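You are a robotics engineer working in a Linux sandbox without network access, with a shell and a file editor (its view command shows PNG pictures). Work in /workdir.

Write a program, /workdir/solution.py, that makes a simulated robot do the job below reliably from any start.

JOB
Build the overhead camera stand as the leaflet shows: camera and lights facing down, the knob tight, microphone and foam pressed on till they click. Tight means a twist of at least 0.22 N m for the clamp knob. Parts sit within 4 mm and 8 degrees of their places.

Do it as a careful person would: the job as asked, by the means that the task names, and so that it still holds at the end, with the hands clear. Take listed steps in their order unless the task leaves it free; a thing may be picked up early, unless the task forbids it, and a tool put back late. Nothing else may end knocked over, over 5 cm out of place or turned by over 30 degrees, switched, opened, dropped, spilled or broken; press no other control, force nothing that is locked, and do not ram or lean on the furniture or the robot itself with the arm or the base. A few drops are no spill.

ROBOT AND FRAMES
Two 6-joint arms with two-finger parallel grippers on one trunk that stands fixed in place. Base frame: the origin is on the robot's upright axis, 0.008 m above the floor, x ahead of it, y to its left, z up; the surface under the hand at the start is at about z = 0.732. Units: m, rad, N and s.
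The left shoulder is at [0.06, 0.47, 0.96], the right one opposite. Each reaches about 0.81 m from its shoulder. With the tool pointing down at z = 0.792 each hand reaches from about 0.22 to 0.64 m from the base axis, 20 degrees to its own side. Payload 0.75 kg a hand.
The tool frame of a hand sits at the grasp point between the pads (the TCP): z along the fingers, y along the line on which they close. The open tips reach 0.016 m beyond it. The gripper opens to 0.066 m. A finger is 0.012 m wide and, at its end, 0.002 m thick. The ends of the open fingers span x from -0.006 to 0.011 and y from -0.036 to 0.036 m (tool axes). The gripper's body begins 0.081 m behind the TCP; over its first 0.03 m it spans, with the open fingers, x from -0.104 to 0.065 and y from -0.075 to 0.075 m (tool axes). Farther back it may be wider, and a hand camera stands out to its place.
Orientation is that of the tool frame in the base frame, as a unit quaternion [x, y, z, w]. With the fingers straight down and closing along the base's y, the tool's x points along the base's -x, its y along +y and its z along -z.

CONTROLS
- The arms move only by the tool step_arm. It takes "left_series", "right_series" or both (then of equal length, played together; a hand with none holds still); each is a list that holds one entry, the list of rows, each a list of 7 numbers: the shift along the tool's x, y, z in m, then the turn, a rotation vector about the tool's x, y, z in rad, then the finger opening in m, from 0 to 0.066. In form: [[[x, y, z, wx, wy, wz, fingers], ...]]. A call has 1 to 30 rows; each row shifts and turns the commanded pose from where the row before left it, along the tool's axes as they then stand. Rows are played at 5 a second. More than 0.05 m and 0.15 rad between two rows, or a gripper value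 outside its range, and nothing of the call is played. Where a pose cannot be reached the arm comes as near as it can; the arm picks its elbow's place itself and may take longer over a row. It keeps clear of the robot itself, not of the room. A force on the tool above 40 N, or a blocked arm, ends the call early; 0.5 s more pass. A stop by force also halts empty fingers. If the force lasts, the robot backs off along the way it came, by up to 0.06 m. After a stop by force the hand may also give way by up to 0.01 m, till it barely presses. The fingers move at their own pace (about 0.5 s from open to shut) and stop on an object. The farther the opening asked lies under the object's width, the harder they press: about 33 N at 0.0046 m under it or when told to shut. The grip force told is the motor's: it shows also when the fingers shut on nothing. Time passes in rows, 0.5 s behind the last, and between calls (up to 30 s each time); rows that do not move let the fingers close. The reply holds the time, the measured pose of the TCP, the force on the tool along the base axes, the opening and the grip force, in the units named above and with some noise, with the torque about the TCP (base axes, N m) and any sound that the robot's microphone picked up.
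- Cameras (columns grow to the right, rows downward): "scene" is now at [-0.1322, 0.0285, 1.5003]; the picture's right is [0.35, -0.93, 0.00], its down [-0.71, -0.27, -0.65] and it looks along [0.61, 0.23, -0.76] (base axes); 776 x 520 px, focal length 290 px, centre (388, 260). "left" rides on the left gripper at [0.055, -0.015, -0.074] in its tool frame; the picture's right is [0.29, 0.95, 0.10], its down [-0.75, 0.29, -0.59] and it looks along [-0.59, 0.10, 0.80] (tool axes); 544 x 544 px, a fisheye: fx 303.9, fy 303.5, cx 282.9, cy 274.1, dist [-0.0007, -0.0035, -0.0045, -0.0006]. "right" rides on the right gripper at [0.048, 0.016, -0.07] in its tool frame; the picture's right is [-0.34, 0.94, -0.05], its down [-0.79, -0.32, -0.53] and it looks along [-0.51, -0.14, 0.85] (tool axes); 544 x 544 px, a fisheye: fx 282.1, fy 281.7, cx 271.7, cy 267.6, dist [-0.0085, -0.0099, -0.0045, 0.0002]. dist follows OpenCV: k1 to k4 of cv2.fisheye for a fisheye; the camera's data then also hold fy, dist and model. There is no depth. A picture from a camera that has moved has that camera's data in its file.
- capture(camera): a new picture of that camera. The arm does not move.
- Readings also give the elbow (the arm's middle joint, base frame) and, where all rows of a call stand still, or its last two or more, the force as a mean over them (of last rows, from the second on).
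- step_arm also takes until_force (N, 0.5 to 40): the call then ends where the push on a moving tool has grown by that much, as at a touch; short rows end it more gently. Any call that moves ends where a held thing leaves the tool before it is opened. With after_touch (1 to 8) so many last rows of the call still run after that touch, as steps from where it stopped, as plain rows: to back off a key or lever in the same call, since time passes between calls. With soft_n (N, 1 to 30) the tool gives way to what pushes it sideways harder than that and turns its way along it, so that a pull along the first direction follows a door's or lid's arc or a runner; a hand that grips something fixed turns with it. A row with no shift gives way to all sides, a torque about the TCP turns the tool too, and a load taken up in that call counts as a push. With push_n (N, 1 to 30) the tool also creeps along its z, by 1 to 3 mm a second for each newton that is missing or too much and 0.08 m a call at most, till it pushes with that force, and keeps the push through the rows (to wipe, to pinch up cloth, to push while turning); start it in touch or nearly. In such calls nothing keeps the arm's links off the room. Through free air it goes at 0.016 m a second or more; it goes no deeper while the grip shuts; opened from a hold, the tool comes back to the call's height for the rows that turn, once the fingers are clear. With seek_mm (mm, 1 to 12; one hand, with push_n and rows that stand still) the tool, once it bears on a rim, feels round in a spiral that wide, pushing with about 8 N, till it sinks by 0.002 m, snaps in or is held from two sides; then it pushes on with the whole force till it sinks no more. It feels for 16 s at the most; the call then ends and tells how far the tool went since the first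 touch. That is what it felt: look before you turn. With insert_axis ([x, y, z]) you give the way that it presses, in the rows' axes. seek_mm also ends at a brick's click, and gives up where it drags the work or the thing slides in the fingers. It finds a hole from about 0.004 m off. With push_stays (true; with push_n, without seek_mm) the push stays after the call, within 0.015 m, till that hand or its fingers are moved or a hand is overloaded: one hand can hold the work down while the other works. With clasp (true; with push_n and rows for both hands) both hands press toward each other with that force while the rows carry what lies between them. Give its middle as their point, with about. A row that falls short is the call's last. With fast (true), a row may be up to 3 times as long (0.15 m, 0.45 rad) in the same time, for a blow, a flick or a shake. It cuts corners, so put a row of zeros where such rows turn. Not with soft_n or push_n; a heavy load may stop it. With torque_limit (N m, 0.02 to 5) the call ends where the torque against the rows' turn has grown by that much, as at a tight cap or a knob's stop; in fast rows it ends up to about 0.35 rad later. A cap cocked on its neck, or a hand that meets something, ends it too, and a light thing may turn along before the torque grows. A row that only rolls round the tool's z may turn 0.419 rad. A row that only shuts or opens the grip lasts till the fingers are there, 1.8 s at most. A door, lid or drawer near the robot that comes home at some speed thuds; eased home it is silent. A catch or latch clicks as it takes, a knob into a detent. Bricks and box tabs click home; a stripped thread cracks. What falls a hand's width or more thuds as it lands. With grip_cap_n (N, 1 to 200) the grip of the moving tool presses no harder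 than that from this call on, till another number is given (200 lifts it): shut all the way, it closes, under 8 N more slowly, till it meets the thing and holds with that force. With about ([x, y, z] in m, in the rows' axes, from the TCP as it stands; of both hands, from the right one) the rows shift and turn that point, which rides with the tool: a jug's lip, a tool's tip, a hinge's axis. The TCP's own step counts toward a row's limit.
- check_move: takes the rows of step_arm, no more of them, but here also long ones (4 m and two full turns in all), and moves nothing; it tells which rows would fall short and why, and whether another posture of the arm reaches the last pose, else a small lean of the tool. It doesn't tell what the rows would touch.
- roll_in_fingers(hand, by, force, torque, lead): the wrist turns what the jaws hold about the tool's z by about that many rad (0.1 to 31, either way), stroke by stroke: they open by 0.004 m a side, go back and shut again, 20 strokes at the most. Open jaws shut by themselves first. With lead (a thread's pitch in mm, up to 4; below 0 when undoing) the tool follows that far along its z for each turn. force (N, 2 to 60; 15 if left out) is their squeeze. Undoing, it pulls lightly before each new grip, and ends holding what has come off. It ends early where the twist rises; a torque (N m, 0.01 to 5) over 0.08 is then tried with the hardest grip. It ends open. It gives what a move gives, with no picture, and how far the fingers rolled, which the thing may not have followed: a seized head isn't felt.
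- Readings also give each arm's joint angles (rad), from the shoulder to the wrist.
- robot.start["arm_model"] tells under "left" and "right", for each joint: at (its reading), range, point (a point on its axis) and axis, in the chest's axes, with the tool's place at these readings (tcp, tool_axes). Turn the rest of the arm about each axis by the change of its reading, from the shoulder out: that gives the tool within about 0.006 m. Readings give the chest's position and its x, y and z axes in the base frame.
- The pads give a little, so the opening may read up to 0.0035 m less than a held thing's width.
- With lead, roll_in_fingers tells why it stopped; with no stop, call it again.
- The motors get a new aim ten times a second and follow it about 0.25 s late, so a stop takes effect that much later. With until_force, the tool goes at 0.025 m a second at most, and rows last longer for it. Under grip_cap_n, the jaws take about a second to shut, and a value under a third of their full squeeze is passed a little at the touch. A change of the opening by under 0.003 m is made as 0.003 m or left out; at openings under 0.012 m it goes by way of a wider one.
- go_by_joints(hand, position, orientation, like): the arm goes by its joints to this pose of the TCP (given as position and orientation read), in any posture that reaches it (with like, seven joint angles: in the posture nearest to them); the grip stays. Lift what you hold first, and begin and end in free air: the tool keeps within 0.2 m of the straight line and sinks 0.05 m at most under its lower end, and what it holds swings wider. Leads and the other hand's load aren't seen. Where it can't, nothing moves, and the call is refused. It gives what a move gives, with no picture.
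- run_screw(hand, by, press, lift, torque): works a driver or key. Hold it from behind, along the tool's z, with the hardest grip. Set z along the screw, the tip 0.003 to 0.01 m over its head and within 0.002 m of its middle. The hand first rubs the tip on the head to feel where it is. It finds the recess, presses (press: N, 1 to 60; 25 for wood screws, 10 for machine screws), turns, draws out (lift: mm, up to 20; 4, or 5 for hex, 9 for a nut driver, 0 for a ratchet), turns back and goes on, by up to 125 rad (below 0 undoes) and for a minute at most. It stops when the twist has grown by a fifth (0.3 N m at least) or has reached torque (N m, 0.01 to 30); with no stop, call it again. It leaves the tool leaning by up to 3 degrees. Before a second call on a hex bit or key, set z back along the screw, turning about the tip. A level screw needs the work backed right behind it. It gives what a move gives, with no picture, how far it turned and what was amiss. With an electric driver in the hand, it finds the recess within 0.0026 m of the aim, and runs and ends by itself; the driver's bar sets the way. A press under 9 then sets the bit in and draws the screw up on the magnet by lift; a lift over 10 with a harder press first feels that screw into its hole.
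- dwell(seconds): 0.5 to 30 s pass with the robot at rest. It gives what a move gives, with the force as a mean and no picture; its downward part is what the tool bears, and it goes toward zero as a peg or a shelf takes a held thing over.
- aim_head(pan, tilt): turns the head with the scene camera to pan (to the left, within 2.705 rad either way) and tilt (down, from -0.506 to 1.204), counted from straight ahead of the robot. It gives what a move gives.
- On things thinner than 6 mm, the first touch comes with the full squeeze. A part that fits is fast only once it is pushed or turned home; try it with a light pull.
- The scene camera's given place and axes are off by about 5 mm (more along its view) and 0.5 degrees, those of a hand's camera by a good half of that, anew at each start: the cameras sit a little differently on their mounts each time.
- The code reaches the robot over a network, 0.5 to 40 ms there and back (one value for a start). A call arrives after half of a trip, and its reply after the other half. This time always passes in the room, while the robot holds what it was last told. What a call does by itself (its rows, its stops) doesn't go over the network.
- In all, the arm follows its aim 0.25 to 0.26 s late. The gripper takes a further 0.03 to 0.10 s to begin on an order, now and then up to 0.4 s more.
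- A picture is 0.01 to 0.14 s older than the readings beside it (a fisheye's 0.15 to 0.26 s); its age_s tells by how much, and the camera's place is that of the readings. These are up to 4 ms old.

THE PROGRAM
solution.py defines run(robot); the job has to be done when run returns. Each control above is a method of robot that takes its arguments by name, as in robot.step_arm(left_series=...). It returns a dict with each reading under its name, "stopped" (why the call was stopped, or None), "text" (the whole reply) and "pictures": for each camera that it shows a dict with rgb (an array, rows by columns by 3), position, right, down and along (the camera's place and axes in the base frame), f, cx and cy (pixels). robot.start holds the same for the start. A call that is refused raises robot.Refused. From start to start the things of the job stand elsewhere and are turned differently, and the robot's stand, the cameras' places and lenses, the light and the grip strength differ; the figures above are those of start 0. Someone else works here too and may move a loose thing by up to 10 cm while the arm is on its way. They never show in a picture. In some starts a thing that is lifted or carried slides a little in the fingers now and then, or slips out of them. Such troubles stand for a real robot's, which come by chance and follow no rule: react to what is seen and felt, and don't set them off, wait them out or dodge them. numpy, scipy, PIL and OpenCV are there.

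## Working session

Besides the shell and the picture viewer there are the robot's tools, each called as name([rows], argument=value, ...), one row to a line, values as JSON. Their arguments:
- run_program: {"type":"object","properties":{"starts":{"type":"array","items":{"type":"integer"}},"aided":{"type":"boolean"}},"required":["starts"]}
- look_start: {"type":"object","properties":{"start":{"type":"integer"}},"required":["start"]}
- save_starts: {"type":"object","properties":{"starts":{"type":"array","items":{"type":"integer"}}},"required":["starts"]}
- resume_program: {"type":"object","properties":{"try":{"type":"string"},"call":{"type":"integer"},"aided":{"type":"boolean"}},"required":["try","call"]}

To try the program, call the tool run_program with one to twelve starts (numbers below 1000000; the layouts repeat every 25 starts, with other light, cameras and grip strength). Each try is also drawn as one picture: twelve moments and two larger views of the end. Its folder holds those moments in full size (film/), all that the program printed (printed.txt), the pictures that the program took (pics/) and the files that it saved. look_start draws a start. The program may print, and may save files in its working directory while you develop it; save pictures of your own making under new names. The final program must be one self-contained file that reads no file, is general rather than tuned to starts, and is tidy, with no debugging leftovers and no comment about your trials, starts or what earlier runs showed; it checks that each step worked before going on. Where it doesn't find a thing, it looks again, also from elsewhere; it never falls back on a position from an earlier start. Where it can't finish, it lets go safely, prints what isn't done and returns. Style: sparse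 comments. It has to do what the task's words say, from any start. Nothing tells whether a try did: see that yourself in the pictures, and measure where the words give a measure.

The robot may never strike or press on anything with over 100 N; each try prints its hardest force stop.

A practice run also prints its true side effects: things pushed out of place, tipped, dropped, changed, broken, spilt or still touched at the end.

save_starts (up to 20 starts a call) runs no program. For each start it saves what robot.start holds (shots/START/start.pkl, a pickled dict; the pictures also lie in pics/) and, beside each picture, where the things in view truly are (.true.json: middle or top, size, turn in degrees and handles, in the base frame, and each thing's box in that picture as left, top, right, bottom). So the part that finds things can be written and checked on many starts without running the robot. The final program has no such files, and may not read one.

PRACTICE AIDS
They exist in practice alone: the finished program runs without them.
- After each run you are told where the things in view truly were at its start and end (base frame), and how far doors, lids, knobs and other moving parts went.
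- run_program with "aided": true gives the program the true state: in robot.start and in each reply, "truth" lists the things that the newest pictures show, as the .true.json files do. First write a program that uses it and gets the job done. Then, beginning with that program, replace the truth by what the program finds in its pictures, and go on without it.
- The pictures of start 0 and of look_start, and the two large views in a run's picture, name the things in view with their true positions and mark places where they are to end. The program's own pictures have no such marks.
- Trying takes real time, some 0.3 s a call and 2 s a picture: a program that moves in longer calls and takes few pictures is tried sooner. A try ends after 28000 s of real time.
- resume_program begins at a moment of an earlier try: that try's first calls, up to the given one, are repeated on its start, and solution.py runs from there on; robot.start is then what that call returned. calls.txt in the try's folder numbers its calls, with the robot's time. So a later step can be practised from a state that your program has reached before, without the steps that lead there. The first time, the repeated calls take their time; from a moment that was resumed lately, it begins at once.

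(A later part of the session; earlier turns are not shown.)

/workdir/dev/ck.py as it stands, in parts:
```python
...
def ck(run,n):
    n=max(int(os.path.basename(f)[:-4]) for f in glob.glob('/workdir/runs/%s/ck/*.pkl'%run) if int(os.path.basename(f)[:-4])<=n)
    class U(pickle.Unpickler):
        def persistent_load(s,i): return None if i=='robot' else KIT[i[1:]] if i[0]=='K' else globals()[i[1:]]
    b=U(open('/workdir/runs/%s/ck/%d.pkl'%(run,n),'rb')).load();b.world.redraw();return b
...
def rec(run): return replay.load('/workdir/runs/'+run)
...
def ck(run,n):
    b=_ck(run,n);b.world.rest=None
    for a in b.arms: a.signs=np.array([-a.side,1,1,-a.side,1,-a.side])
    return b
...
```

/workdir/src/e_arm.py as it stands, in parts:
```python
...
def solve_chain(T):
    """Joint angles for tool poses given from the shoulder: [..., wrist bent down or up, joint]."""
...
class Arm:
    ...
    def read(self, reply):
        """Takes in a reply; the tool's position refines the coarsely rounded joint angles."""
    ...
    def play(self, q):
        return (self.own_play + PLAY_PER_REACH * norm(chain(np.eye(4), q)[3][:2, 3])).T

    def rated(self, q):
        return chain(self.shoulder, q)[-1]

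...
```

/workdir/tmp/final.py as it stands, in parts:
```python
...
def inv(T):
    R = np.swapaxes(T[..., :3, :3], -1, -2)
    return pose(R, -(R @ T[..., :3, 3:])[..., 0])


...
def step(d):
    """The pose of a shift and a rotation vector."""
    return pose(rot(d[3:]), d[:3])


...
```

```bash
cd /workdir && cat dev/ck.py dev/an74.py dev/an48.py dev/main.py dev/ed.py; cat mk.sh
```

```text
exec(open('/workdir/dev/data.py').read())
sys.path.insert(0,'/workdir/dev');import replay
def ck(run,n):
    n=max(int(os.path.basename(f)[:-4]) for f in glob.glob('/workdir/runs/%s/ck/*.pkl'%run) if int(os.path.basename(f)[:-4])<=n)
    class U(pickle.Unpickler):
        def persistent_load(s,i): return None if i=='robot' else KIT[i[1:]] if i[0]=='K' else globals()[i[1:]]
    b=U(open('/workdir/runs/%s/ck/%d.pkl'%(run,n),'rb')).load();b.world.redraw();return b
@functools.lru_cache(4)
def rec(run): return replay.load('/workdir/runs/'+run)
def pic(b,run,n):
    R=rec(run);n=next(i for i in range(n,len(R)) if R[i][0]=='capture');c=R[n][1]['camera'];k=sum(isinstance(r,dict) and c in r['pictures'] for _,_,r in R[:n])
    f=sorted(glob.glob('/workdir/runs/%s/pics/*_%s.png'%(run,c)),key=lambda f:int(os.path.basename(f).split('_')[0]))[k];p=dict(R[n][2]['pictures'][c],rgb=cv2.imread(f)[...,::-1].copy())
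    for a in b.arms:
        a.read(next(r for _,_,r in R[n::-1] if isinstance(r,dict) and a.name+'_joint angles' in r))
    class F:
        def capture(camera): return {'pictures':{c:p}}
        def dwell(seconds): return b.arms[0].reply
    b.world.robot=F;v=b.world.capture(b.world.head if c=='scene' else b.arms[c=='right']);v.rgb=p['rgb'];return v
def overlay(b,v,things,size=500):
    im=cv2.resize((255*(v.rgb/255.)**.75).astype('u1'),None,fx=2,fy=2,interpolation=cv2.INTER_CUBIC)
    for t in things:
        if t.known:
            for u in v.edges(t.shape,b.world.expect(v,t)[0])[1]: cv2.circle(im,(int(u[0]*32+8),int(u[1]*32+8)),20,(0,255,0),-1,cv2.LINE_AA,4)
    return im
_ck=ck
def ck(run,n):
    b=_ck(run,n);b.world.rest=None
    for a in b.arms: a.signs=np.array([-a.side,1,1,-a.side,1,-a.side])
    return b
def mview(o):
    class C: q=None;white=o['white']
    rgb=cv2.imread(o['meta']['file'])[...,::-1].copy();v=View(dict(o['meta'],rgb=rgb),C);v.rgb=rgb;v.blockers=np.split(o['blockers'].astype(float),np.cumsum(o['sizes'])[:-1]);return v
def crop(v,uvs,size=370,pad=14):
    al=uvs[0];c=(al.min(0)+al.max(0))/2;r=np.ptp(al,axis=0).max()/2+pad;z=size/2/r
    im=cv2.warpAffine((255*(v.rgb/255.)**.7).astype('u1'),np.array([[z,0,size/2-z*c[0]],[0,z,size/2-z*c[1]]]),(size,size),flags=cv2.INTER_CUBIC)
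    for uv,col in zip(uvs,((255,0,255),(0,255,255))):
        for u in (uv-c)*z+size/2: cv2.circle(im,(int(u[0]*16),int(u[1]*16)),12,col,-1,cv2.LINE_AA,4)
    return im
def shape_of(name,scale,draw=None):
    m=Shape(scale,KIT[name].pitch);(draw or KIT[name].draw)(m);return m.finish()
def dumps(): return [dict(o,run=os.path.basename(f)[2:-4]) for f in sorted(glob.glob('/workdir/tmp/m_*.pkl')) for o in pickle.load(open(f,'rb'))]
_ck2=ck
def ck(run,n):
    b=_ck2(run,n)
    if not hasattr(b.world,'room'): b.world.board=b.board; b.world.room=[DECK]
    return b
import sys; sys.path.insert(0,'/workdir/dev')
from replay import *
G,F=replay('043_start161','/workdir/solution.py',160)
print(open('/workdir/runs/replay/log.txt').read()[-900:])
b=F['run']['builder'];t=b.things['post']
print(t.pose.round(3), b.misfit(t), b.world.table_height)
exec(open('/workdir/dev/ck.py').read())
run=sys.argv[1];R=rec(run)
for n in map(int,sys.argv[2:]):
    name,k,x=R[n]
    print(n,name,{a:(len(b[0]) if 'series' in a else b) for a,b in k.items()})
    print(x['text'][:900] if isinstance(x,dict) else x)
_run = run
def run(robot):
    r = Recorder(robot)
    if robot.start['time_s'] > 1:
        import json
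        b = restore(json.load(open('/workdir/tmp/resume.json'))['ck'], r)
        b.prepare = lambda: None
        class Again:
            def __new__(c, robot): globals()['Builder'] = type(b); return b
        _ck = log_checkpoint
        def prepare(): del b.prepare
        b.prepare = prepare; globals()['Builder'] = Again
    _run(r); log('===== END t %.0f cpu %.0f' % (_clock[1], time.process_time()))
def ed(f,*pairs):
    p='/workdir/'+(f if '/' in f else 'src/'+f);s=open(p).read()
    for a,b in zip(pairs[::2],pairs[1::2]):
        assert s.count(a)==1,(f,s.count(a),a)
        s=s.replace(a,b)
    open(p,'w').write(s)
def between(f,a,b,new):
    p='/workdir/'+(f if '/' in f else 'src/'+f);s=open(p).read();assert s.count(a)==1,(f,s.count(a),a)
    i=s.index(a);j=s.index(b,i+1) if b else len(s)
    open(p,'w').write(s[:i]+new+s[j:])
#!/bin/bash
cd /workdir; cat src/[a-z]_*.py dev/dbg.py "$@" > solution.py; python3 -m py_compile solution.py
```

```bash
cd /workdir && cat src/d_view.py
```

```text
# ---------------------------------------------------------------- pictures

def camera_pose(picture):
    axes = np.stack([picture["right"], picture["down"], picture["along"]], 1)
    return pose(Rotation.from_matrix(axes).as_matrix(), picture["position"])


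class Match:
    """A shape's pose in a camera's frame, with the share of its edges and colours that were found there."""

    def __init__(self, M, score=0.0, count=0, colours=0.0, information=None):
        self.M, self.score, self.count, self.colours, self.information = M, score, count, colours, information
        self.surprise = 0.0

    @property
    def merit(self):
        """Ranks rival poses: the right one explains many edges and the colours too."""
        return self.score * self.colours ** 0.5 * self.count ** 0.2


class Head:
    name, q = "scene", None

    def __init__(self):
        self.mount, self.white = None, np.ones(3)

    def eye(self, _):
        return self.mount


class View:
    def __init__(self, picture, camera):
        self.camera, self.q, self.lens = camera, camera.q, picture.get("dist")
        self.focal = np.array([picture["f"], picture.get("fy", picture["f"])])
        self.centre = np.array([picture["cx"], picture["cy"]])
        self.image = cv2.GaussianBlur(picture["rgb"].astype(np.float32), (0, 0), 0.7)
        self.size = np.array(self.image.shape[1::-1])
        self.fingers = [] if self.q is None else placed(finger_shape(camera.width).solids, inv(camera.mount))
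        self.blockers, self.grains = self.fingers, {}
        self.glare = np.clip(0.97 * np.percentile(self.image[::2, ::2, 1], 99.8), 205, 240)

    @property
    def pose(self):
        return self.camera.eye(self.q)

    def balance(self, uv):
        """Takes the camera's colour cast from places that are mostly grey."""
        pixels = self.sample(uv[None])[0].clip(1)
        self.camera.white = np.median(pixels / pixels.mean(1, keepdims=True), 0)

    def tints(self):
        """How well each pixel shows each of the colours, from 0 to 1."""
        rgb = self.image / self.camera.white.astype(np.float32)
        red, green, blue = np.moveaxis(np.log(rgb + 7), 2, 0)
        warm, gold, hue, light = red - green, green - blue, red - blue, np.log(rgb.mean(2) + 1)
        light += 1.2 * hue - np.median(np.r_[4.8, light[(hue > 0.3) & (hue < 0.8) & (light > 4)]])
        grey = ramp(np.minimum(warm, gold), -0.25, -0.12)
        bright = [ramp(warm, 0.75, 1.05), ramp(warm, 0.36, 0.52) * ramp(warm, 1.3, 1.05) * ramp(gold, 0.1, 0.25),
                  ramp(gold, 0.58, 0.8) * ramp(abs(warm - 0.22), 0.4, 0.27),
                  ramp(warm, -0.05, -0.22) * ramp(gold, 0, 0.2), ramp(gold, -0.12, -0.28)]
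        neutral = grey * ramp(hue, 0.38, 0.24)
        return np.dstack([grey * ramp(hue, 0.8, 0.55) * ramp(light, 0.2, -0.1), neutral * ramp(light, -0.1, 0.12),
                          *bright, np.maximum(neutral, 0.45 * (1 - np.max(bright, 0)))])

    def project(self, P):
        if self.lens is None:
            return P[..., :2] / np.maximum(P[..., 2:], 1e-3) * self.focal + self.centre
        r = np.hypot(P[..., 0], P[..., 1])
        t = np.arctan2(r, P[..., 2])
        bent = t * np.polyval([*self.lens[::-1], 1], t * t)
        return P[..., :2] * (bent / np.maximum(r, 1e-9))[..., None] * self.focal + self.centre

    def inside(self, uv):
        within = (uv > 4).all(-1) & (uv < self.size - 5).all(-1)
        return within if self.lens is None else within & (norm((uv - self.centre) / self.focal, axis=-1) < 0.95)

    def sample(self, uv, image=None, mode=cv2.INTER_CUBIC):
        uv = uv.astype(np.float32)
        return cv2.remap(self.image if image is None else image, uv[..., 0], uv[..., 1], mode,
                         borderMode=cv2.BORDER_REPLICATE)

    def shows(self, P):
        return self.inside(self.project(P)) & (P[:, 2] > 0.01) & ~hidden(self.blockers, np.zeros(3), P, 0.7 * MM)

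    def edges(self, shape, M, fine=True):
        """The visible edge samples, their places in the picture and their normals there. Fine ones include the grid."""
        e = shape.seen_from(inv(M)[:3, 3])
        e = e[self.shows(apply(M, e[:, :3])) & (fine | (e[:, 12] < 1))]
        uv = self.project(apply(M, e[:, :3]))
        return e, uv, unit(self.project(apply(M, e[:, :3] + 1e-4 * e[:, 3:6])) - uv)[:, ::-1] * [1, -1]

    def crossings(self, e, uv, normal, reach):
        """The three clearest edges across each sample: their offsets in pixels and their weights."""
        offsets = np.arange(-reach - 3, reach + 4)
        along = normal[:, None, ::-1] * [-1, 1]
        profile = sum(self.sample(uv[:, None] + offsets[:, None] * normal[:, None] + k * along)
                      for k in (-1.5, 0, 1.5)) / 3
        light = np.maximum(profile.mean(2), 0)
        ridge = 1.3 * np.maximum(2 * light[:, 2:-2] - light[:, :-4] - light[:, 4:], 0)
        change = np.where(e[:, 12:13] > 0, ridge, norm(profile[:, 3:-1] - profile[:, 1:-3], axis=2))
        a, b, c = change[:, :-2], change[:, 1:-1], change[:, 2:]
        place = offsets[3:-3] + np.clip((a - c) / np.minimum(2 * (a - 2 * b + c), -1e-6), -0.5, 0.5)
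        contrast = (b / (5 + 0.06 * light[:, 3:-3])) ** 2
        weight = ((b > a) & (b >= c)) * contrast / (1 + contrast) * np.sqrt(b / (b.max(1, keepdims=True) + 1e-6))
        best = np.argsort(-weight, 1)[:, :3]
        return np.take_along_axis(place, best, 1), np.take_along_axis(weight, best, 1)

    def slopes(self, M, points, normal):
        P = apply(M, points)
        uv = self.project(P)
        g = np.stack([((self.project(P + 1e-5 * axis) - uv) * normal).sum(1) for axis in M[:3, :3].T], 1) / 1e-5
        return uv, np.c_[g, np.cross(points, g)]

    def fit(self, shape, M, expected, doubt, reaches):
        """Pulls the shape's edges onto the picture's, against a prior pose with covariance doubt."""
        prior = np.linalg.inv(doubt)
        for reach in reaches:
            e, start, normal = self.edges(shape, M, reach < 5)
            if len(e) < 6:
                return Match(M)
            offsets, weights = self.crossings(e, start, normal, reach)
            for spread in reach * np.array([0.6, 0.45, 0.3, 0.3]):
                uv, J = self.slopes(M, e[:, :3], normal)
                misses = offsets - ((uv - start) * normal).sum(1)[:, None]
                trust = weights * np.exp(-0.5 * (misses / spread) ** 2)
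                pick = np.arange(len(e)), trust.argmax(1)
                W = trust[pick] / (1.5 * spread) ** 2 / (1 + (e[:, 13] / MM) ** 2)
                H = J.T @ (J * W[:, None])
                M = M @ step(np.linalg.solve(H + prior, J.T @ (W * misses[pick]) + prior @ gap(M, expected)))
        colours = self.agreement(shape, M)[0]
        score = trust[pick].mean() * min(1, 0.4 + 0.8 * colours)
        H *= 60 / (60 + len(e))
        depth_doubt = np.r_[shape.middle - inv(M)[:3, 3], 0, 0, 0] * 0.3 * MM / shape.radius
        pull = H @ depth_doubt
        return Match(M, score, len(e), colours, H - np.outer(pull, pull) / (1 + pull @ depth_doubt))

    def spots(self, shape, M):
        """The visible colour spots: their places in the picture, their colours and their weights."""
        s, eye = shape.spots, inv(M)[:3, 3]
        facing = (unit(eye - s[:, :3]) * s[:, 3:6]).sum(1)
        seen = (facing > 0.25) & self.shows(apply(M, s[:, :3])) & ~hidden(shape.solids, eye, s[:, :3] + MM * s[:, 3:6], 0)
        return self.project(apply(M, s[seen, :3])), s[seen, 6].astype(int), facing[seen]

    def agreement(self, shape, M, shifts=np.zeros((1, 2))):
        uv, colours, weights = self.spots(shape, M)
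        u, v = np.clip(uv + shifts[:, None] + 0.5, 0, self.size - 1).astype(int).T
        glare = self.image[v, u, 1] > self.glare
        return (weights @ np.maximum(self.tints[v, u, colours[:, None]], 0.6 * glare) + 0.4) / (weights.sum() + 0.5)

    def directions(self, blur):
        """The picture's edges as doubled-angle vectors."""
        if blur not in self.grains:
            image = cv2.GaussianBlur(self.image, (0, 0), 0.6 * blur)
            scale = (24 + 0.32 * image.mean(2, keepdims=True)) / blur ** 0.5
            gx, gy = cv2.Sobel(image, -1, 1, 0) / scale, cv2.Sobel(image, -1, 0, 1) / scale
            xx, yy, xy = (gx * gx).sum(2), (gy * gy).sum(2), (gx * gy).sum(2)
            grain = np.dstack([xx - yy, 2 * xy]) / (1 + xx + yy)[..., None]
            self.grains[blur] = cv2.GaussianBlur(grain, (0, 0), 1.2 * blur)
        return self.grains[blur]

    def sweep(self, shape, poses):
        """How well the edges of a wooden shape agree with the picture's in each of the poses."""
        M, scores = inv(self.pose) @ poses, []
        e = shape.seen_from(inv(M[len(M) // 2])[:3, 3])
        e = e[norm(apply(M[len(M) // 2], e[:, :3]), axis=1) < 0.45]
        covered = cv2.dilate(cv2.erode(self.tints[..., :-1].max(2), np.ones((5, 5))), np.ones((17, 17)))
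        grain = self.directions(2) * (1 - covered.astype(np.float32))[..., None]
        for some in np.array_split(M, 12):
            uv, ahead = (self.project(apply(some, e[:, :3] + k * e[:, 3:6])) for k in (0, MM))
            u, v = np.moveaxis(unit(ahead - uv), 2, 0)
            found = self.sample(uv, grain, cv2.INTER_NEAREST) * self.inside(uv)[..., None] if len(e) else uv
            scores.extend((found[..., 0] * (v * v - u * u) - 2 * found[..., 1] * u * v).sum(1))
        return np.array(scores)

    def slide(self, shape, M, reach, blur=1):
        """Shifts the shape across the picture to where its edges and colours agree best."""
        e, uv, n = (a[::max(1, len(a) // 150)] for a in self.edges(shape, M, False))
        if len(e) < 6:
            return Match(M)
        marks = 2 * blur * np.arange(-(reach // (2 * blur)), reach // (2 * blur) + 1)
        shifts = np.stack(np.meshgrid(marks, marks), -1).reshape(-1, 2)
        found = self.sample(uv + shifts[:, None], self.directions(blur), cv2.INTER_NEAREST)
        scores = found.reshape(len(shifts), -1) @ np.c_[n[:, 0] ** 2 - n[:, 1] ** 2, 2 * n[:, 0] * n[:, 1]].ravel()
        scores = scores / (len(e) + 8) * (0.3 + 0.7 * self.agreement(shape, M, shifts))
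        middle = apply(M, e[:, :3].mean(0))
        J = (self.project(middle + 1e-5 * np.eye(3)) - self.project(middle)).T / 1e-5
        return Match(moved(M, np.linalg.pinv(J) @ shifts[scores.argmax()]), scores.max(), len(e))
```

```bash
cd /workdir && cat > dev/an77.py <<'E'
exec(open('/workdir/dev/ck.py').read())
np.set_printoptions(precision=3,suppress=True,linewidth=170)
run='047_start172';R=rec(run)
for n in range(1122,1132):
    if n>=len(R): break
    name,k,x=R[n]
    if isinstance(x,dict) and 'right_joint angles' in x: print(n,name,np.array(x['right_joint angles']),x['right_position'],x['stopped'])
b=ck(run,1065);arm=b.arms[1];arm.read(R[1127][2])
q=arm.q-arm.play(arm.q)[0];T=arm.rated(q);print(q)
for i,row in enumerate(R[1128][1]['right_series'][0]):
    T=T@step(np.array(row[:6]));both=solve_chain(inv(arm.shoulder)@T)
    print(i+1,both[0],both[1][3:],np.array(row[:6]))
E
python3 dev/an77.py; grep -l "out of reach" runs/0[34]*/printed.txt runs/0[34]*/log.txt
```

```text
1124 step_arm [ 0.977  0.428  0.     2.044 -0.304 -0.682  2.857] [0.3396, 0.0116, 0.9264] None
1125 step_arm [ 0.977  0.428  0.     2.044 -0.304 -0.682  2.857] [0.3396, 0.0116, 0.9264] None
1126 go_by_joints [ 0.977  0.428  0.     2.044 -0.304 -0.682  2.857] [0.3396, 0.0116, 0.9264] None
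1127 step_arm [ 0.977  0.428  0.     2.044 -0.304 -0.682  2.857] [0.3396, 0.0116, 0.9264] None
1128 step_arm [ 0.707  0.166  0.     1.988 -0.38  -0.007  2.155] [0.4601, -0.1279, 0.9723] None
1129 go_by_joints [ 0.705  0.166  0.     1.988 -0.382 -0.005  2.162] [0.4602, -0.1284, 0.972] None
1130 step_arm [ 0.106 -0.452  0.     1.85  -0.003  1.506  0.012] [0.3239, -0.4426, 1.1136] None
1131 go_by_joints [ 0.106 -0.454  0.     1.85  -0.005  1.506  0.012] [0.3236, -0.4429, 1.1137] None
[ 0.978  0.41   2.036 -0.303 -0.684  2.859]
1 [ 0.971  0.404  2.035  2.841  0.668 -0.303] [-0.301 -0.668  2.838] [-0.001  0.004 -0.001 -0.006 -0.012 -0.019]
2 [ 0.965  0.397  2.034  2.843  0.652 -0.324] [-0.299 -0.652  2.818] [-0.001  0.004 -0.001 -0.006 -0.012 -0.019]
3 [ 0.959  0.391  2.032  2.845  0.637 -0.344] [-0.297 -0.637  2.798] [-0.001  0.004 -0.001 -0.006 -0.012 -0.019]
4 [ 0.92   0.353  2.024  2.858  0.542 -0.469] [-0.283 -0.542  2.673] [-0.009  0.026 -0.007 -0.028 -0.075 -0.111]
5 [ 0.88   0.313  2.015  2.872  0.443 -0.597] [-0.269 -0.443  2.544] [-0.013  0.025 -0.008 -0.018 -0.079 -0.111]
6 [ 0.839  0.273  2.006  2.886  0.343 -0.73 ] [-0.255 -0.343  2.412] [-0.016  0.023 -0.009 -0.006 -0.082 -0.11 ]
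7 [ 0.797  0.231  1.996  2.901  0.239 -0.866] [-0.241 -0.239  2.276] [-0.02   0.021 -0.01   0.007 -0.082 -0.109]
8 [ 0.754  0.188  1.986  2.916  0.131 -1.006] [-0.226 -0.131  2.135] [-0.023  0.017 -0.012  0.02  -0.081 -0.109]
9 [ 0.709  0.143  1.976  2.93   0.02  -1.15 ] [-0.212 -0.02   1.992] [-0.026  0.013 -0.013  0.034 -0.076 -0.109]
10 [ 0.662  0.097  1.966 -0.193  0.094  1.839] [ 2.949 -0.094 -1.302] [-0.027  0.008 -0.015  0.047 -0.069 -0.109]
11 [ 0.614  0.05   1.955 -0.177  0.212  1.685] [ 2.965 -0.212 -1.457] [-0.028  0.003 -0.017  0.059 -0.059 -0.109]
12 [ 0.565  0.001  1.944 -0.159  0.334  1.525] [ 2.982 -0.334 -1.617] [-0.028 -0.003 -0.018  0.069 -0.045 -0.11 ]
13 [ 0.514 -0.049  1.932 -0.142  0.46   1.361] [ 3.    -0.46  -1.781] [-0.026 -0.009 -0.02   0.076 -0.029 -0.11 ]
14 [ 0.461 -0.101  1.921 -0.124  0.589  1.192] [ 3.018 -0.589 -1.95 ] [-0.023 -0.015 -0.021  0.079 -0.012 -0.111]
15 [ 0.408 -0.154  1.909 -0.105  0.721  1.02 ] [ 3.036 -0.721 -2.122] [-0.017 -0.02  -0.023  0.078  0.007 -0.112]
16 [ 0.354 -0.208  1.896 -0.086  0.854  0.845] [ 3.055 -0.854 -2.297] [-0.011 -0.024 -0.024  0.072  0.025 -0.114]
17 [ 0.299 -0.262  1.884 -0.067  0.989  0.669] [ 3.074 -0.989 -2.473] [-0.003 -0.026 -0.024  0.062  0.041 -0.115]
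18 [ 0.245 -0.315  1.872 -0.049  1.122  0.494] [ 3.093 -1.122 -2.648] [ 0.005 -0.026 -0.024  0.048  0.053 -0.115]
19 [ 0.194 -0.366  1.86  -0.031  1.249  0.328] [ 3.111 -1.249 -2.813] [ 0.012 -0.022 -0.022  0.032  0.058 -0.11 ]
20 [ 0.151 -0.408  1.85  -0.016  1.355  0.189] [ 3.126 -1.355 -2.952] [ 0.015 -0.016 -0.018  0.016  0.052 -0.094]
21 [ 0.12  -0.439  1.843 -0.005  1.43   0.091] [ 3.136 -1.43  -3.051] [ 0.013 -0.009 -0.012  0.005  0.038 -0.067]
22 [ 0.103 -0.455  1.839  0.001  1.472  0.036] [-3.141 -1.472 -3.106] [ 0.008 -0.004 -0.007  0.     0.021 -0.038]
23 [ 0.094 -0.464  1.837  0.004  1.494  0.007] [-3.138 -1.494 -3.135] [ 0.005 -0.002 -0.003 -0.     0.011 -0.02 ]
24 [ 0.091 -0.467  1.836  0.005  1.502 -0.003] [-3.137 -1.502  3.139] [ 0.002 -0.001 -0.001 -0.     0.004 -0.007]
runs/047_start172/printed.txt
```

```bash
cd /workdir && diff -rq src tmp/src_v11; cat dev/exp1.py; ls runs | tail -50 | tr '\n' ' '; echo; for r in runs/03[7-9]_* runs/04[0-2]_*; do echo "== $r"; head -c 2500 $r/printed.txt; done; cat dev/an76.py
```

```text
def truth_of(rep):
    t = rep['truth']
    if isinstance(t, dict): t = t.get('things') or sum((v['things'] if isinstance(v, dict) else v for v in t.values()), [])
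    return t
def run(robot):
    sys.path.insert(0,'/workdir/dev');import replay
    R = replay.load('/workdir/runs/036_start143')
    def show(tag):
        rep = robot.capture(camera='scene')
        s = [(x['name'][-4:], x.get('centre'), x.get('yaw'), x.get('tilt')) for x in truth_of(rep) if any(k in x['name'] for k in ('light', 'boom', 'post', 'yoke', 'base', 'weight', 'knob')) or x['name'] == 'camera']
        print(tag, s)
    rep = robot.step_arm(**R[1059][1]); print(rep['left_wrist_force'], rep.get('heard'))
    rep = robot.dwell(seconds=1.5); print(rep['left_wrist_force'], rep.get('heard'))
    show(0)
    r = Recorder(robot)
    b = restore('/workdir/runs/036_start143/ck/1011.pkl', r)
    arm = b.arms[0]
    for a in b.arms: a.read(rep)
    arm.opening = 0
    arm.glide(moved(arm.pose, 2 * MM * Z), 0.03, free=False) if 0 else None
    arm.resync(); T = arm.pose
    rng = np.random.default_rng(1); out = []
    for k in range(120):
        side = np.r_[rng.normal(size=2) * 0.7 * MM, 0]
        arm.glide(moved(T, 3 * MM * Z + side), 0.03, free=False)
        if arm.reply.get('heard'): break
        arm.glide(moved(T, -(2 + 2 * (k % 4)) * MM * Z - side), 0.03, free=False); out.append(arm.force[2].item())
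        if arm.reply.get('heard'): break
    print(out, arm.reply.get('heard')); show(k)
035_start124 035_start89 035_start93 035_start97 036_start125 036_start126 036_start127 036_start129 036_start130 036_start133 036_start135 036_start137 036_start143 036_start145 036_start146 036_start148 037_start143 038_start143 039_start143 040_start143 041_start130 042_start130 043_start150 043_start152 043_start155 043_start156 043_start158 043_start161 043_start165 043_start166 043_start167 043_start168 043_start170 043_start171 044_start168 045_start161 046_start161 047_start151 047_start153 047_start154 047_start157 047_start159 047_start160 047_start162 047_start163 047_start164 047_start169 047_start172 047_start193 replay 
== runs/037_start143
start F [-4.1  2.2 -1. ] None z 925.9 [('and base', [0.442, 0.152, 0.775], -86.0, 0), ('post', [0.5, 0.156, 0.861], -86.0, 0), ('amp yoke', [0.46, 0.153, 0.909], -86.0, 0), ('boom', [0.474, 0.154, 0.948], -87.0, 0), ('ck light', [0.423, 0.228, 0.91], -54.0, 0), ('ck light', [0.433, 0.074, 0.909], 146.0, 0)]
resync F [ 1.8 -1.5  0.1] None z 926.1 [('and base', [0.442, 0.152, 0.775], -86.0, 0), ('post', [0.5, 0.156, 0.861], -86.0, 0), ('amp yoke', [0.46, 0.153, 0.909], -86.0, 0), ('boom', [0.474, 0.154, 0.948], -87.0, 0), ('ck light', [0.423, 0.228, 0.91], -54.0, 0), ('ck light', [0.433, 0.074, 0.909], 146.0, 0)]
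push 2 F [ 1.9 -1.6  1.2] None z 925.8 [('and base', [0.442, 0.152, 0.775], -86.0, 0), ('post', [0.5, 0.156, 0.861], -86.0, 0), ('amp yoke', [0.46, 0.153, 0.909], -86.0, 0), ('boom', [0.474, 0.155, 0.948], -87.0, 0), ('ck light', [0.423, 0.228, 0.909], -54.0, 0), ('ck light', [0.433, 0.074, 0.909], 146.0, 0)]
push 4 F [ 1.9 -0.1  3.2] None z 925.6 [('and base', [0.442, 0.152, 0.775], -86.0, 0), ('post', [0.5, 0.156, 0.861], -86.0, 1), ('amp yoke', [0.46, 0.154, 0.909], -86.0, 1), ('boom', [0.474, 0.155, 0.948], -87.0, 1), ('ck light', [0.422, 0.228, 0.909], -54.0, 1), ('ck light', [0.433, 0.074, 0.91], 146.0, 1)]
push 6 F [1.2 0.1 4.6] None z 925.2 [('and base', [0.442, 0.152, 0.775], -86.0, 0), ('post', [0.5, 0.156, 0.861], -86.0, 1), ('amp yoke', [0.46, 0.154, 0.909], -86.0, 1), ('boom', [0.474, 0.155, 0.948], -87.0, 1), ('ck light', [0.422, 0.229, 0.909], -54.0, 0), ('ck light', [0.432, 0.075, 0.91], 146.0, 1)]
push 8 F [ 3.2 -0.5  9.6] None z 925.0 [('and base', [0.442, 0.152, 0.775], -86.0, 0), ('post', [0.5, 0.157, 0.861], -86.0, 1), ('amp yoke', [0.46, 0.154, 0.909], -86.0, 1), ('boom', [0.473, 0.156, 0.948], -87.0, 1), ('ck light', [0.422, 0.229, 0.909], -54.0, 0), ('ck light', [0.432, 0.075, 0.91], 146.0, 1)]
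push 11 F [ 4.2 -1.5 11.7] None z 924.9 [('and base', [0.442, 0.152, 0.775], -86.0, 0), ('post', [0.5, 0.157, 0.861], -86.0, 1), ('amp yoke', [0.46, 0.154, 0.909], -86.0, 1), ('boom', [0.473, 0.156, 0.948], -87.0, 1), ('ck light', [0.422, 0.229, 0.909], -54.0, 0), ('ck light', [0.432, 0.075, 0.91], 146.0, 1)]
== runs/038_start143
land F [1.1 1.  5.5] None z 925.8 [('boom', [0.474, 0.154, 0.948], -87.0, 1), ('ight', [0.423, 0.228, 0.909], -54.0, 1), ('ight', [0.433, 0.074, 0.909], 146.0, 1)]
land F [-0.2  0.5  3.9] None z 925.6 [('boom', [0.474, 0.154, 0.948], -87.0, 0), ('ight', [0.423, 0.228, 0.909], -54.0, 0), ('ight', [0.433, 0.074, 0.909], 146.0, 0)]
land F [-0.4  0.6  3.6] None z 925.6 [('boom', [0.474, 0.155, 0.948], -87.0, 1), ('ight', [0.423, 0.228, 0.909], -54.0, 1), ('ight', [0.433, 0.074, 0.909], 146.0, 1)]
land F [0.7 0.  2.1] None z 925.8 [('boom', [0.474, 0.155, 0.948], -87.0, 0), ('ight', [0.423, 0.228, 0.909], -54.0, 0), ('ight', [0.433, 0.074, 0.909], 146.0, 0)]
land F [-0.2  0.4  2.7] None z 925.6 [('boom', [0.474, 0.155, 0.948], -87.0, 0), ('ight', [0.423, 0.229, 0.909], -54.0, 0), ('ight', [0.433, 0.074, 0.909], 146.0, 0)]
land F [ 0.8 -0.3  3.4] None z 925.4 [('boom', [0.474, 0.155, 0.948], -87.0, 1), ('ight', [0.423, 0.228, 0.909], -54.0, 1), ('ight', [0.433, 0.074, 0.909], 146.0, 1)]
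land F [-4.2  1.3 -0.8] None z 926.4 [('boom', [0.474, 0.154, 0.948], -87.0, 0), ('ight', [0.424, 0.228, 0.91], -54.0, 0), ('ight', [0.433, 0.074, 0.909], 146.0, 0)]
land F [-1.4  1.   3.3] None z 925.8 [('boom', [0.474, 0.154, 0.948], -87.0, 0), ('ight', [0.423, 0.228, 0.909], -54.0, 0), ('ight', [0.433, 0.074, 0.909], 146.0, 0)]
land F [0.3 0.  3.2] None z 925.6 [('boom', [0.474, 0.155, 0.948], -87.0, 1), ('ight', [0.423, 0.228, 0.909], -54.0, 1), ('ight', [0.433, 0.074, 0.909], 146.0, 1)]
land F [0.4 0.3 2.6] None z 925.9 [('boom', [0.474, 0.154, 0.948], -87.0, 0), ('ight', [0.423, 0.227, 0.91], -54.0, 0), ('ight', [0.433, 0.074, 0.909], 146.0, 0)]
land F [0.6 0.1 3.3] None z 925.8 [('boom', [0.474, 0.154, 0.948], -87.0, 0), ('ight', [0.423, 0.228, 0.909], -54.0, 1), ('ight', [0.433, 0.074, 0.909], 146.0, 0)]
land F [-2.   1.5  4.3] None z 925.6 [('boom', [0.474, 0.155, 0.948], -87.0, 1), ('ight', [0.423, 0.228, 0.909], -54.0, 1), ('ight', [0.433, 0.074, 0.909], 146.0, 1)]
land F [1.1 0.  1.5] None z 925.8 [('boom', [0.474, 0.154, 0.948], -87.0, 0), ('ight', [0.422, 0.228, 0.91], -54.0, 0), ('ight', [0.433, 0.074, 0.909], 146.0, 0)]
land F [ 0.8 -1.4  2.3] None z 925.7 [('boom', [0.474, 0.154, 0.948], -87.0, 0), ('ight', [0.423, 0.228, 0.909], -54.0, 0), ('ight', [0.433, 0.074, 0.909], 146.0, 0)]
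== runs/039_start143
{'left_series': [[[0.0027103815904429562, 0.004653245255451077, 0.003559550516252785, -0.006507456915864208, -0.0019695495967415985, 0.007572168619680408, 0.0], [0.0003321104790643403, 0.0003059419054354806, 0.0028026094404526303, -0.002475061112030468, -0.004235199620020892, 0.005518114626148243, 0.0], [1.7801283322349537e-05, -9.558436140350013e-05, 0.00045649940892533714, 0.0002162619917198837, -0.000953416806791187, 0.001096726150993556, 0.0]]]}
[-1.3, 1.0, 4.4] None
Traceback (most recent call last):
  File "solution.py", line 2465, in run
    show(k); time.sleep(0.08)
    ~~~~^^^
  File "solution.py", line 2461, in show
    print(tag, rep['time_s'], s)
               ~~~^^^^^^^^^^
KeyError: 'time_s'
== runs/040_start143
[-1.3, 1.0, 4.4] None
[0.0, 2.4, 3.3] None
0 [('base', [0.442, 0.152, 0.775], -86.0, 0), ('post', [0.5, 0.156, 0.861], -86.0, 1), ('yoke', [0.46, 0.153, 0.909], -86.0, 1), ('boom', [0.474, 0.155, 0.948], -87.0, 1), ('ight', [0.553, 0.159, 0.95], 26.0, 1), ('mera', [0.403, 0.152, 0.948], -87.0, 1), ('ight', [0.423, 0.228, 0.909], -54.0, 1), ('ight', [0.433, 0.074, 0.91], 146.0, 1), ('knob', [0.499, 0.156, 0.967], -163.0, 1)]
[2.3, 8.8, 11.7, 11.4, 2.0, 4.4] thud
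5 [('base', [0.442, 0.152, 0.775], -86.0, 0), ('post', [0.501, 0.156, 0.861], -86.0, 1), ('yoke', [0.46, 0.154, 0.909], -86.0, 1), ('boom', [0.474, 0.155, 0.948], -86.0, 1), ('ight', [0.553, 0.16, 0.95], 27.0, 1), ('mera', [0.404, 0.149, 0.948], -86.0, 1), ('ight', [0.423, 0.228, 0.91], -54.0, 2), ('ight', [0.12, 0.135, 0.559], -110.0, 88), ('knob', [0.5, 0.157, 0.967], -162.0, 1)]
== runs/041_start130
6 [ 1.952 -1.096 17.306] [-1.764  0.82  -1.109] [-3.9  2.6  7.8] 0.0101 None [('base', [0.49, 0.02, 0.782], 0), ('boom', [0.521, 0.016, 0.948], 1), ('hone', [0.502, 0.017, 0.96], 7)]
10 [ 4.689 -2.428 24.374] [-3.109  3.494 -2.45 ] [-2.2  1.  12.2] 0.0101 None [('base', [0.49, 0.02, 0.782], 0), ('boom', [0.52, 0.016, 0.948], 1), ('hone', [0.501, 0.018, 0.959], 3)]
14 [ 8.32  -3.755 31.917] [-4.333  7.086 -3.786] [ 2.1 -1.7 16. ] 0.0101 None [('base', [0.49, 0.02, 0.782], 0), ('boom', [0.52, 0.017, 0.948], 1), ('hone', [0.501, 0.02, 0.959], 5)]
18 [11.549 -4.729 45.063] [-5.825  9.953 -4.771] [ 0.3 -1.8 19.4] 0.0098 None [('base', [0.49, 0.02, 0.782], 0), ('boom', [0.52, 0.019, 0.948], 1), ('hone', [0.5, 0.022, 0.959], 7)]
22 [13.099 -5.014 51.624] [-6.225 11.506 -5.059] [ 4.  -6.3 23. ] 0.0101 None [('base', [0.49, 0.02, 0.782], 0), ('boom', [0.52, 0.019, 0.948], 1), ('hone', [0.499, 0.023, 0.959], 7)]
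26 [14.183 -5.266 55.748] [-6.617 12.525 -5.313] [  9.5 -11.4  27.3] 0.0101 None [('base', [0.49, 0.02, 0.782], 0), ('boom', [0.519, 0.02, 0.948], 1), ('hone', [0.499, 0.024, 0.959], 8)]
Traceback (most recent call last):
  File "solution.py", line 2511, in run
    b.advance(t)
    ~~~~~~~~~^^^
  File "solution.py", line 2238, in advance
    self.press(thing, 8 * MM)
    ~~~~~~~~~~^^^^^^^^^^^^^^^
  File "solution.py", line 2506, in press
    arm.push(thing.middle, -force * b.seat(thing)[:3, 2])
    ~~~~~~~~^^^^^^^^^^^^^^^^^^^^^^^^^^^^^^^^^^^^^^^^^^^^^
  File "solution.py", line 903, in push
    self.send(np.linspace(self.command, self.q - sag + lead + np.clip(3 * lead, -band, band), 4)[1:])
    ~~~~~~~~~^^^^^^^^^^^^^^^^^^^^^^^^^^^^^^^^^^^^^^^^^^^^^^^^^^^^^^^^^^^^^^^^^^^^^^^^^^^^^^^^^^^^^^^^
  File "solution.py", line 836, in send
    raise Trouble(f"the {self.name} arm stopped: {reason}")
<run_path>.Trouble: the left arm stopped: stopped in row 3 (left hand): the held thing left the tool; the commanded pose is now the measured one
== runs/042_start130
left lean 31.31481534870401 [-0.751  0.603  1.01  -0.141  0.97   0.11 ] {'gain': 0, 'top': 12}
0 dq [0. 0. 0. 0. 0. 0.] p [0. 0. 0.] F [ 1.8 -3.   0. ]  [([501, 19, 960], 0)]
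3 dq [-0.6  0.1  0.4  1.4  0.3  0. ] p [-0.2  0.  -0.3] F [-3.4  1.9  4.5]  [([501, 19, 959], 1)]
6 dq [-0.8  0.3  1.5  0.3 -2.7  0. ] p [-0.1 -0.4 -0.5] F [-1.1  1.   9.3]  [([501, 19, 959], 1)]
9 dq [-1.9 -0.6  2.3  5.1  0.6 -2. ] p [-0.6  0.2 -0.6] F [-1.3  0.1 11.9]  [([501, 20, 959], 1)]
12 dq [-1.1 -4.8 10.4  3.3 -4.7 -2. ] p [-1.   0.8 -0.7] F [ 3.4 -4.2 15.1]  [([501, 20, 959], 1)]
left lean 30.954404107157174 [-0.749  0.604  1.016 -0.148  0.97   0.112] {'gain': 0.8, 'top': 12}
0 dq [0. 0. 0. 0. 0. 0.] p [0. 0. 0.] F [ 0.9 -1.   1.8]  [([502, 19, 960], 1)]
3 dq [ 0.3 -0.1  4.8 -3.9 -8.2  0. ] p [ 0.1 -0.7 -1. ] F [-1.4  0.9  8.3]  [([502, 18, 959], 1)]
6 dq [ 0.1 -0.6  3.1  1.   0.4  0. ] p [-0.3  0.7 -0.9] F [-0.8 -0.5  8.6]  [([501, 20, 959], 1)]
9 dq [-0.3 -1.   3.1  2.9  2.5  0. ] p [-0.6  1.  -0.9] F [ 1.2 -1.6 10.7]  [([501, 20, 959], 1)]
12 dq [ 0.4 -1.   2.3  1.1  5.   0. ] p [-0.7  1.3 -0.8] F [-0.4  0.3 13.2]  [([501, 20, 959], 1)]
left lean 31.831673308696054 [-0.857  0.663  0.965  0.241  1.038 -0.644] {'gain': 0.8, 'top': 12, 'body': 1}
0 dq [0. 0. 0. 0. 0. 0.] p [0. 0. 0.] F [ 2.2 -1.9  0.3]  [([502, 19, 960], 2)]
3 dq [ 0.5  0.7  0.7 -3.9  0.3  0. ] p [-0.4 -0.  -0.9] F [-0.9  0.7  2.7]  [([501, 19, 960], 2)]
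6 dq [ 0.2  1.   1.  -3.8  1.5  0. ] p [-0.7  0.1 -1.3] F [-2.5  3.3  5.8]  [([501, 19, 959], 2)]
9 dq [-0.   2.4 -1.7 -4.   4.1  0. ] p [-0.7 -0.  -1.4] F [-3.5  3.6  8.2]  [([501, 19, 959], 2)]
12 dq [ 0.   0.2  3.8 -4.  -3.3  0. ] p [-0.7 -0.4 -1.6] F [ 1.6 -2.4 14.8]  [([501, 19, 959], 2)]
left lean 30.85538953941253 [-0.752  0.611  1.002 -0.138  0.979  0.108] {'gain': 0.8, 'top': 30}
0 dq [0. 0. 0. 0. 0. 0.] p [0. 0. 0.] F [-3.5  4.2  0.1]  [([501, 19, 960], 1)]
3 dq [-2.   1.3 -2.3  7.   2.1 -2. ] p [ 0.  -0.1 -0.2] F [0.  0.4 3.3]  [([501, 19, 960], 1)]
6 dq [-1.5  1.9 -1.3  2.2 -1.4 -2. ] p [-0.  -0.7 -0.6] F [-0.6 -0.2  8.9]  [([501, 18, 959], 1)]
9 dq [ 1.2  5.4 -7.6 -6.6  6.   7. ] p [ 0.  -0.7 -0.9] F [-1.   1.2 11.8]  [([501, 19, 959], 1)]
12 dq [ 0.9  5.  -6.5 -4.7  5.4  7. ] p [ 0.1 -0.5 -1. ] F [ 1.5 -2.2 16.3]  [([501, 19, 959], 1)]
15 dq [-0.2  0.8  3.5  1.9  2.9 -2. ] p [-0.7  1.  -2.2] F [ 5.5 -4.6 16.9] snap [([500, 20, 958], 1)]
exec(open('/workdir/dev/ck.py').read())
truth={193:0,151:-90,153:90,154:0,157:180,159:90,160:-90,162:0,163:180,164:90,169:180,172:-90}
out={}
for r in sorted(glob.glob('/workdir/runs/02[01]*')+glob.glob('/workdir/runs/03[1-6]*')+glob.glob('/workdir/runs/04[37]*')):
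    run=os.path.basename(r)
    try: R=rec(run)
    except Exception as e: continue
    L=open(r+'/log.txt').read().splitlines()
    if int(L[0].split()[0])>100: continue
    cks=[(int(l.split()[0]),l.split('===== ')[1].split(' t ')[0]) for l in L if '=====' in l]
    try: n1=next(k for k,t in cks if t not in('post',)); b=ck(run,n1)
    except Exception as e: continue
    up=Z.copy();on={};lost=''
    for n,(name,k,x) in enumerate(R[:n1]):
        if name!='step_arm' or not isinstance(x,dict): continue
        h='left' if 'left_series' in k else 'right';Rm=Rotation.from_quat(x[h+'_orientation']).as_matrix()
        if x.get('stopped'): lost='?'
        if k[h+'_series'][0][-1][-1]==0: on.setdefault(h,Rm)
        elif h in on: up=Rm@on.pop(h).T@up
    a=int(round(heading(b.base.pose[:3,:3].T@up)/DEG/90)*90)%360
    s=int(run.split('start')[1])
    thud='T' if any('EVENT' in l and 'thud' in l and 'left the tool' not in l for l in L) else ''
    if run.startswith('047'): print(run,a,truth[s],(a-truth[s])%360)
    out.setdefault(a,[]).append('%s:%d(%d)%s%s%s'%(run[1:3],s,s%25,lost,thud,'' if any(t=='foam' for _,t in cks) else '-'))
for a in sorted(out): print(a,len(out[a]),' '.join(out[a]))
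```

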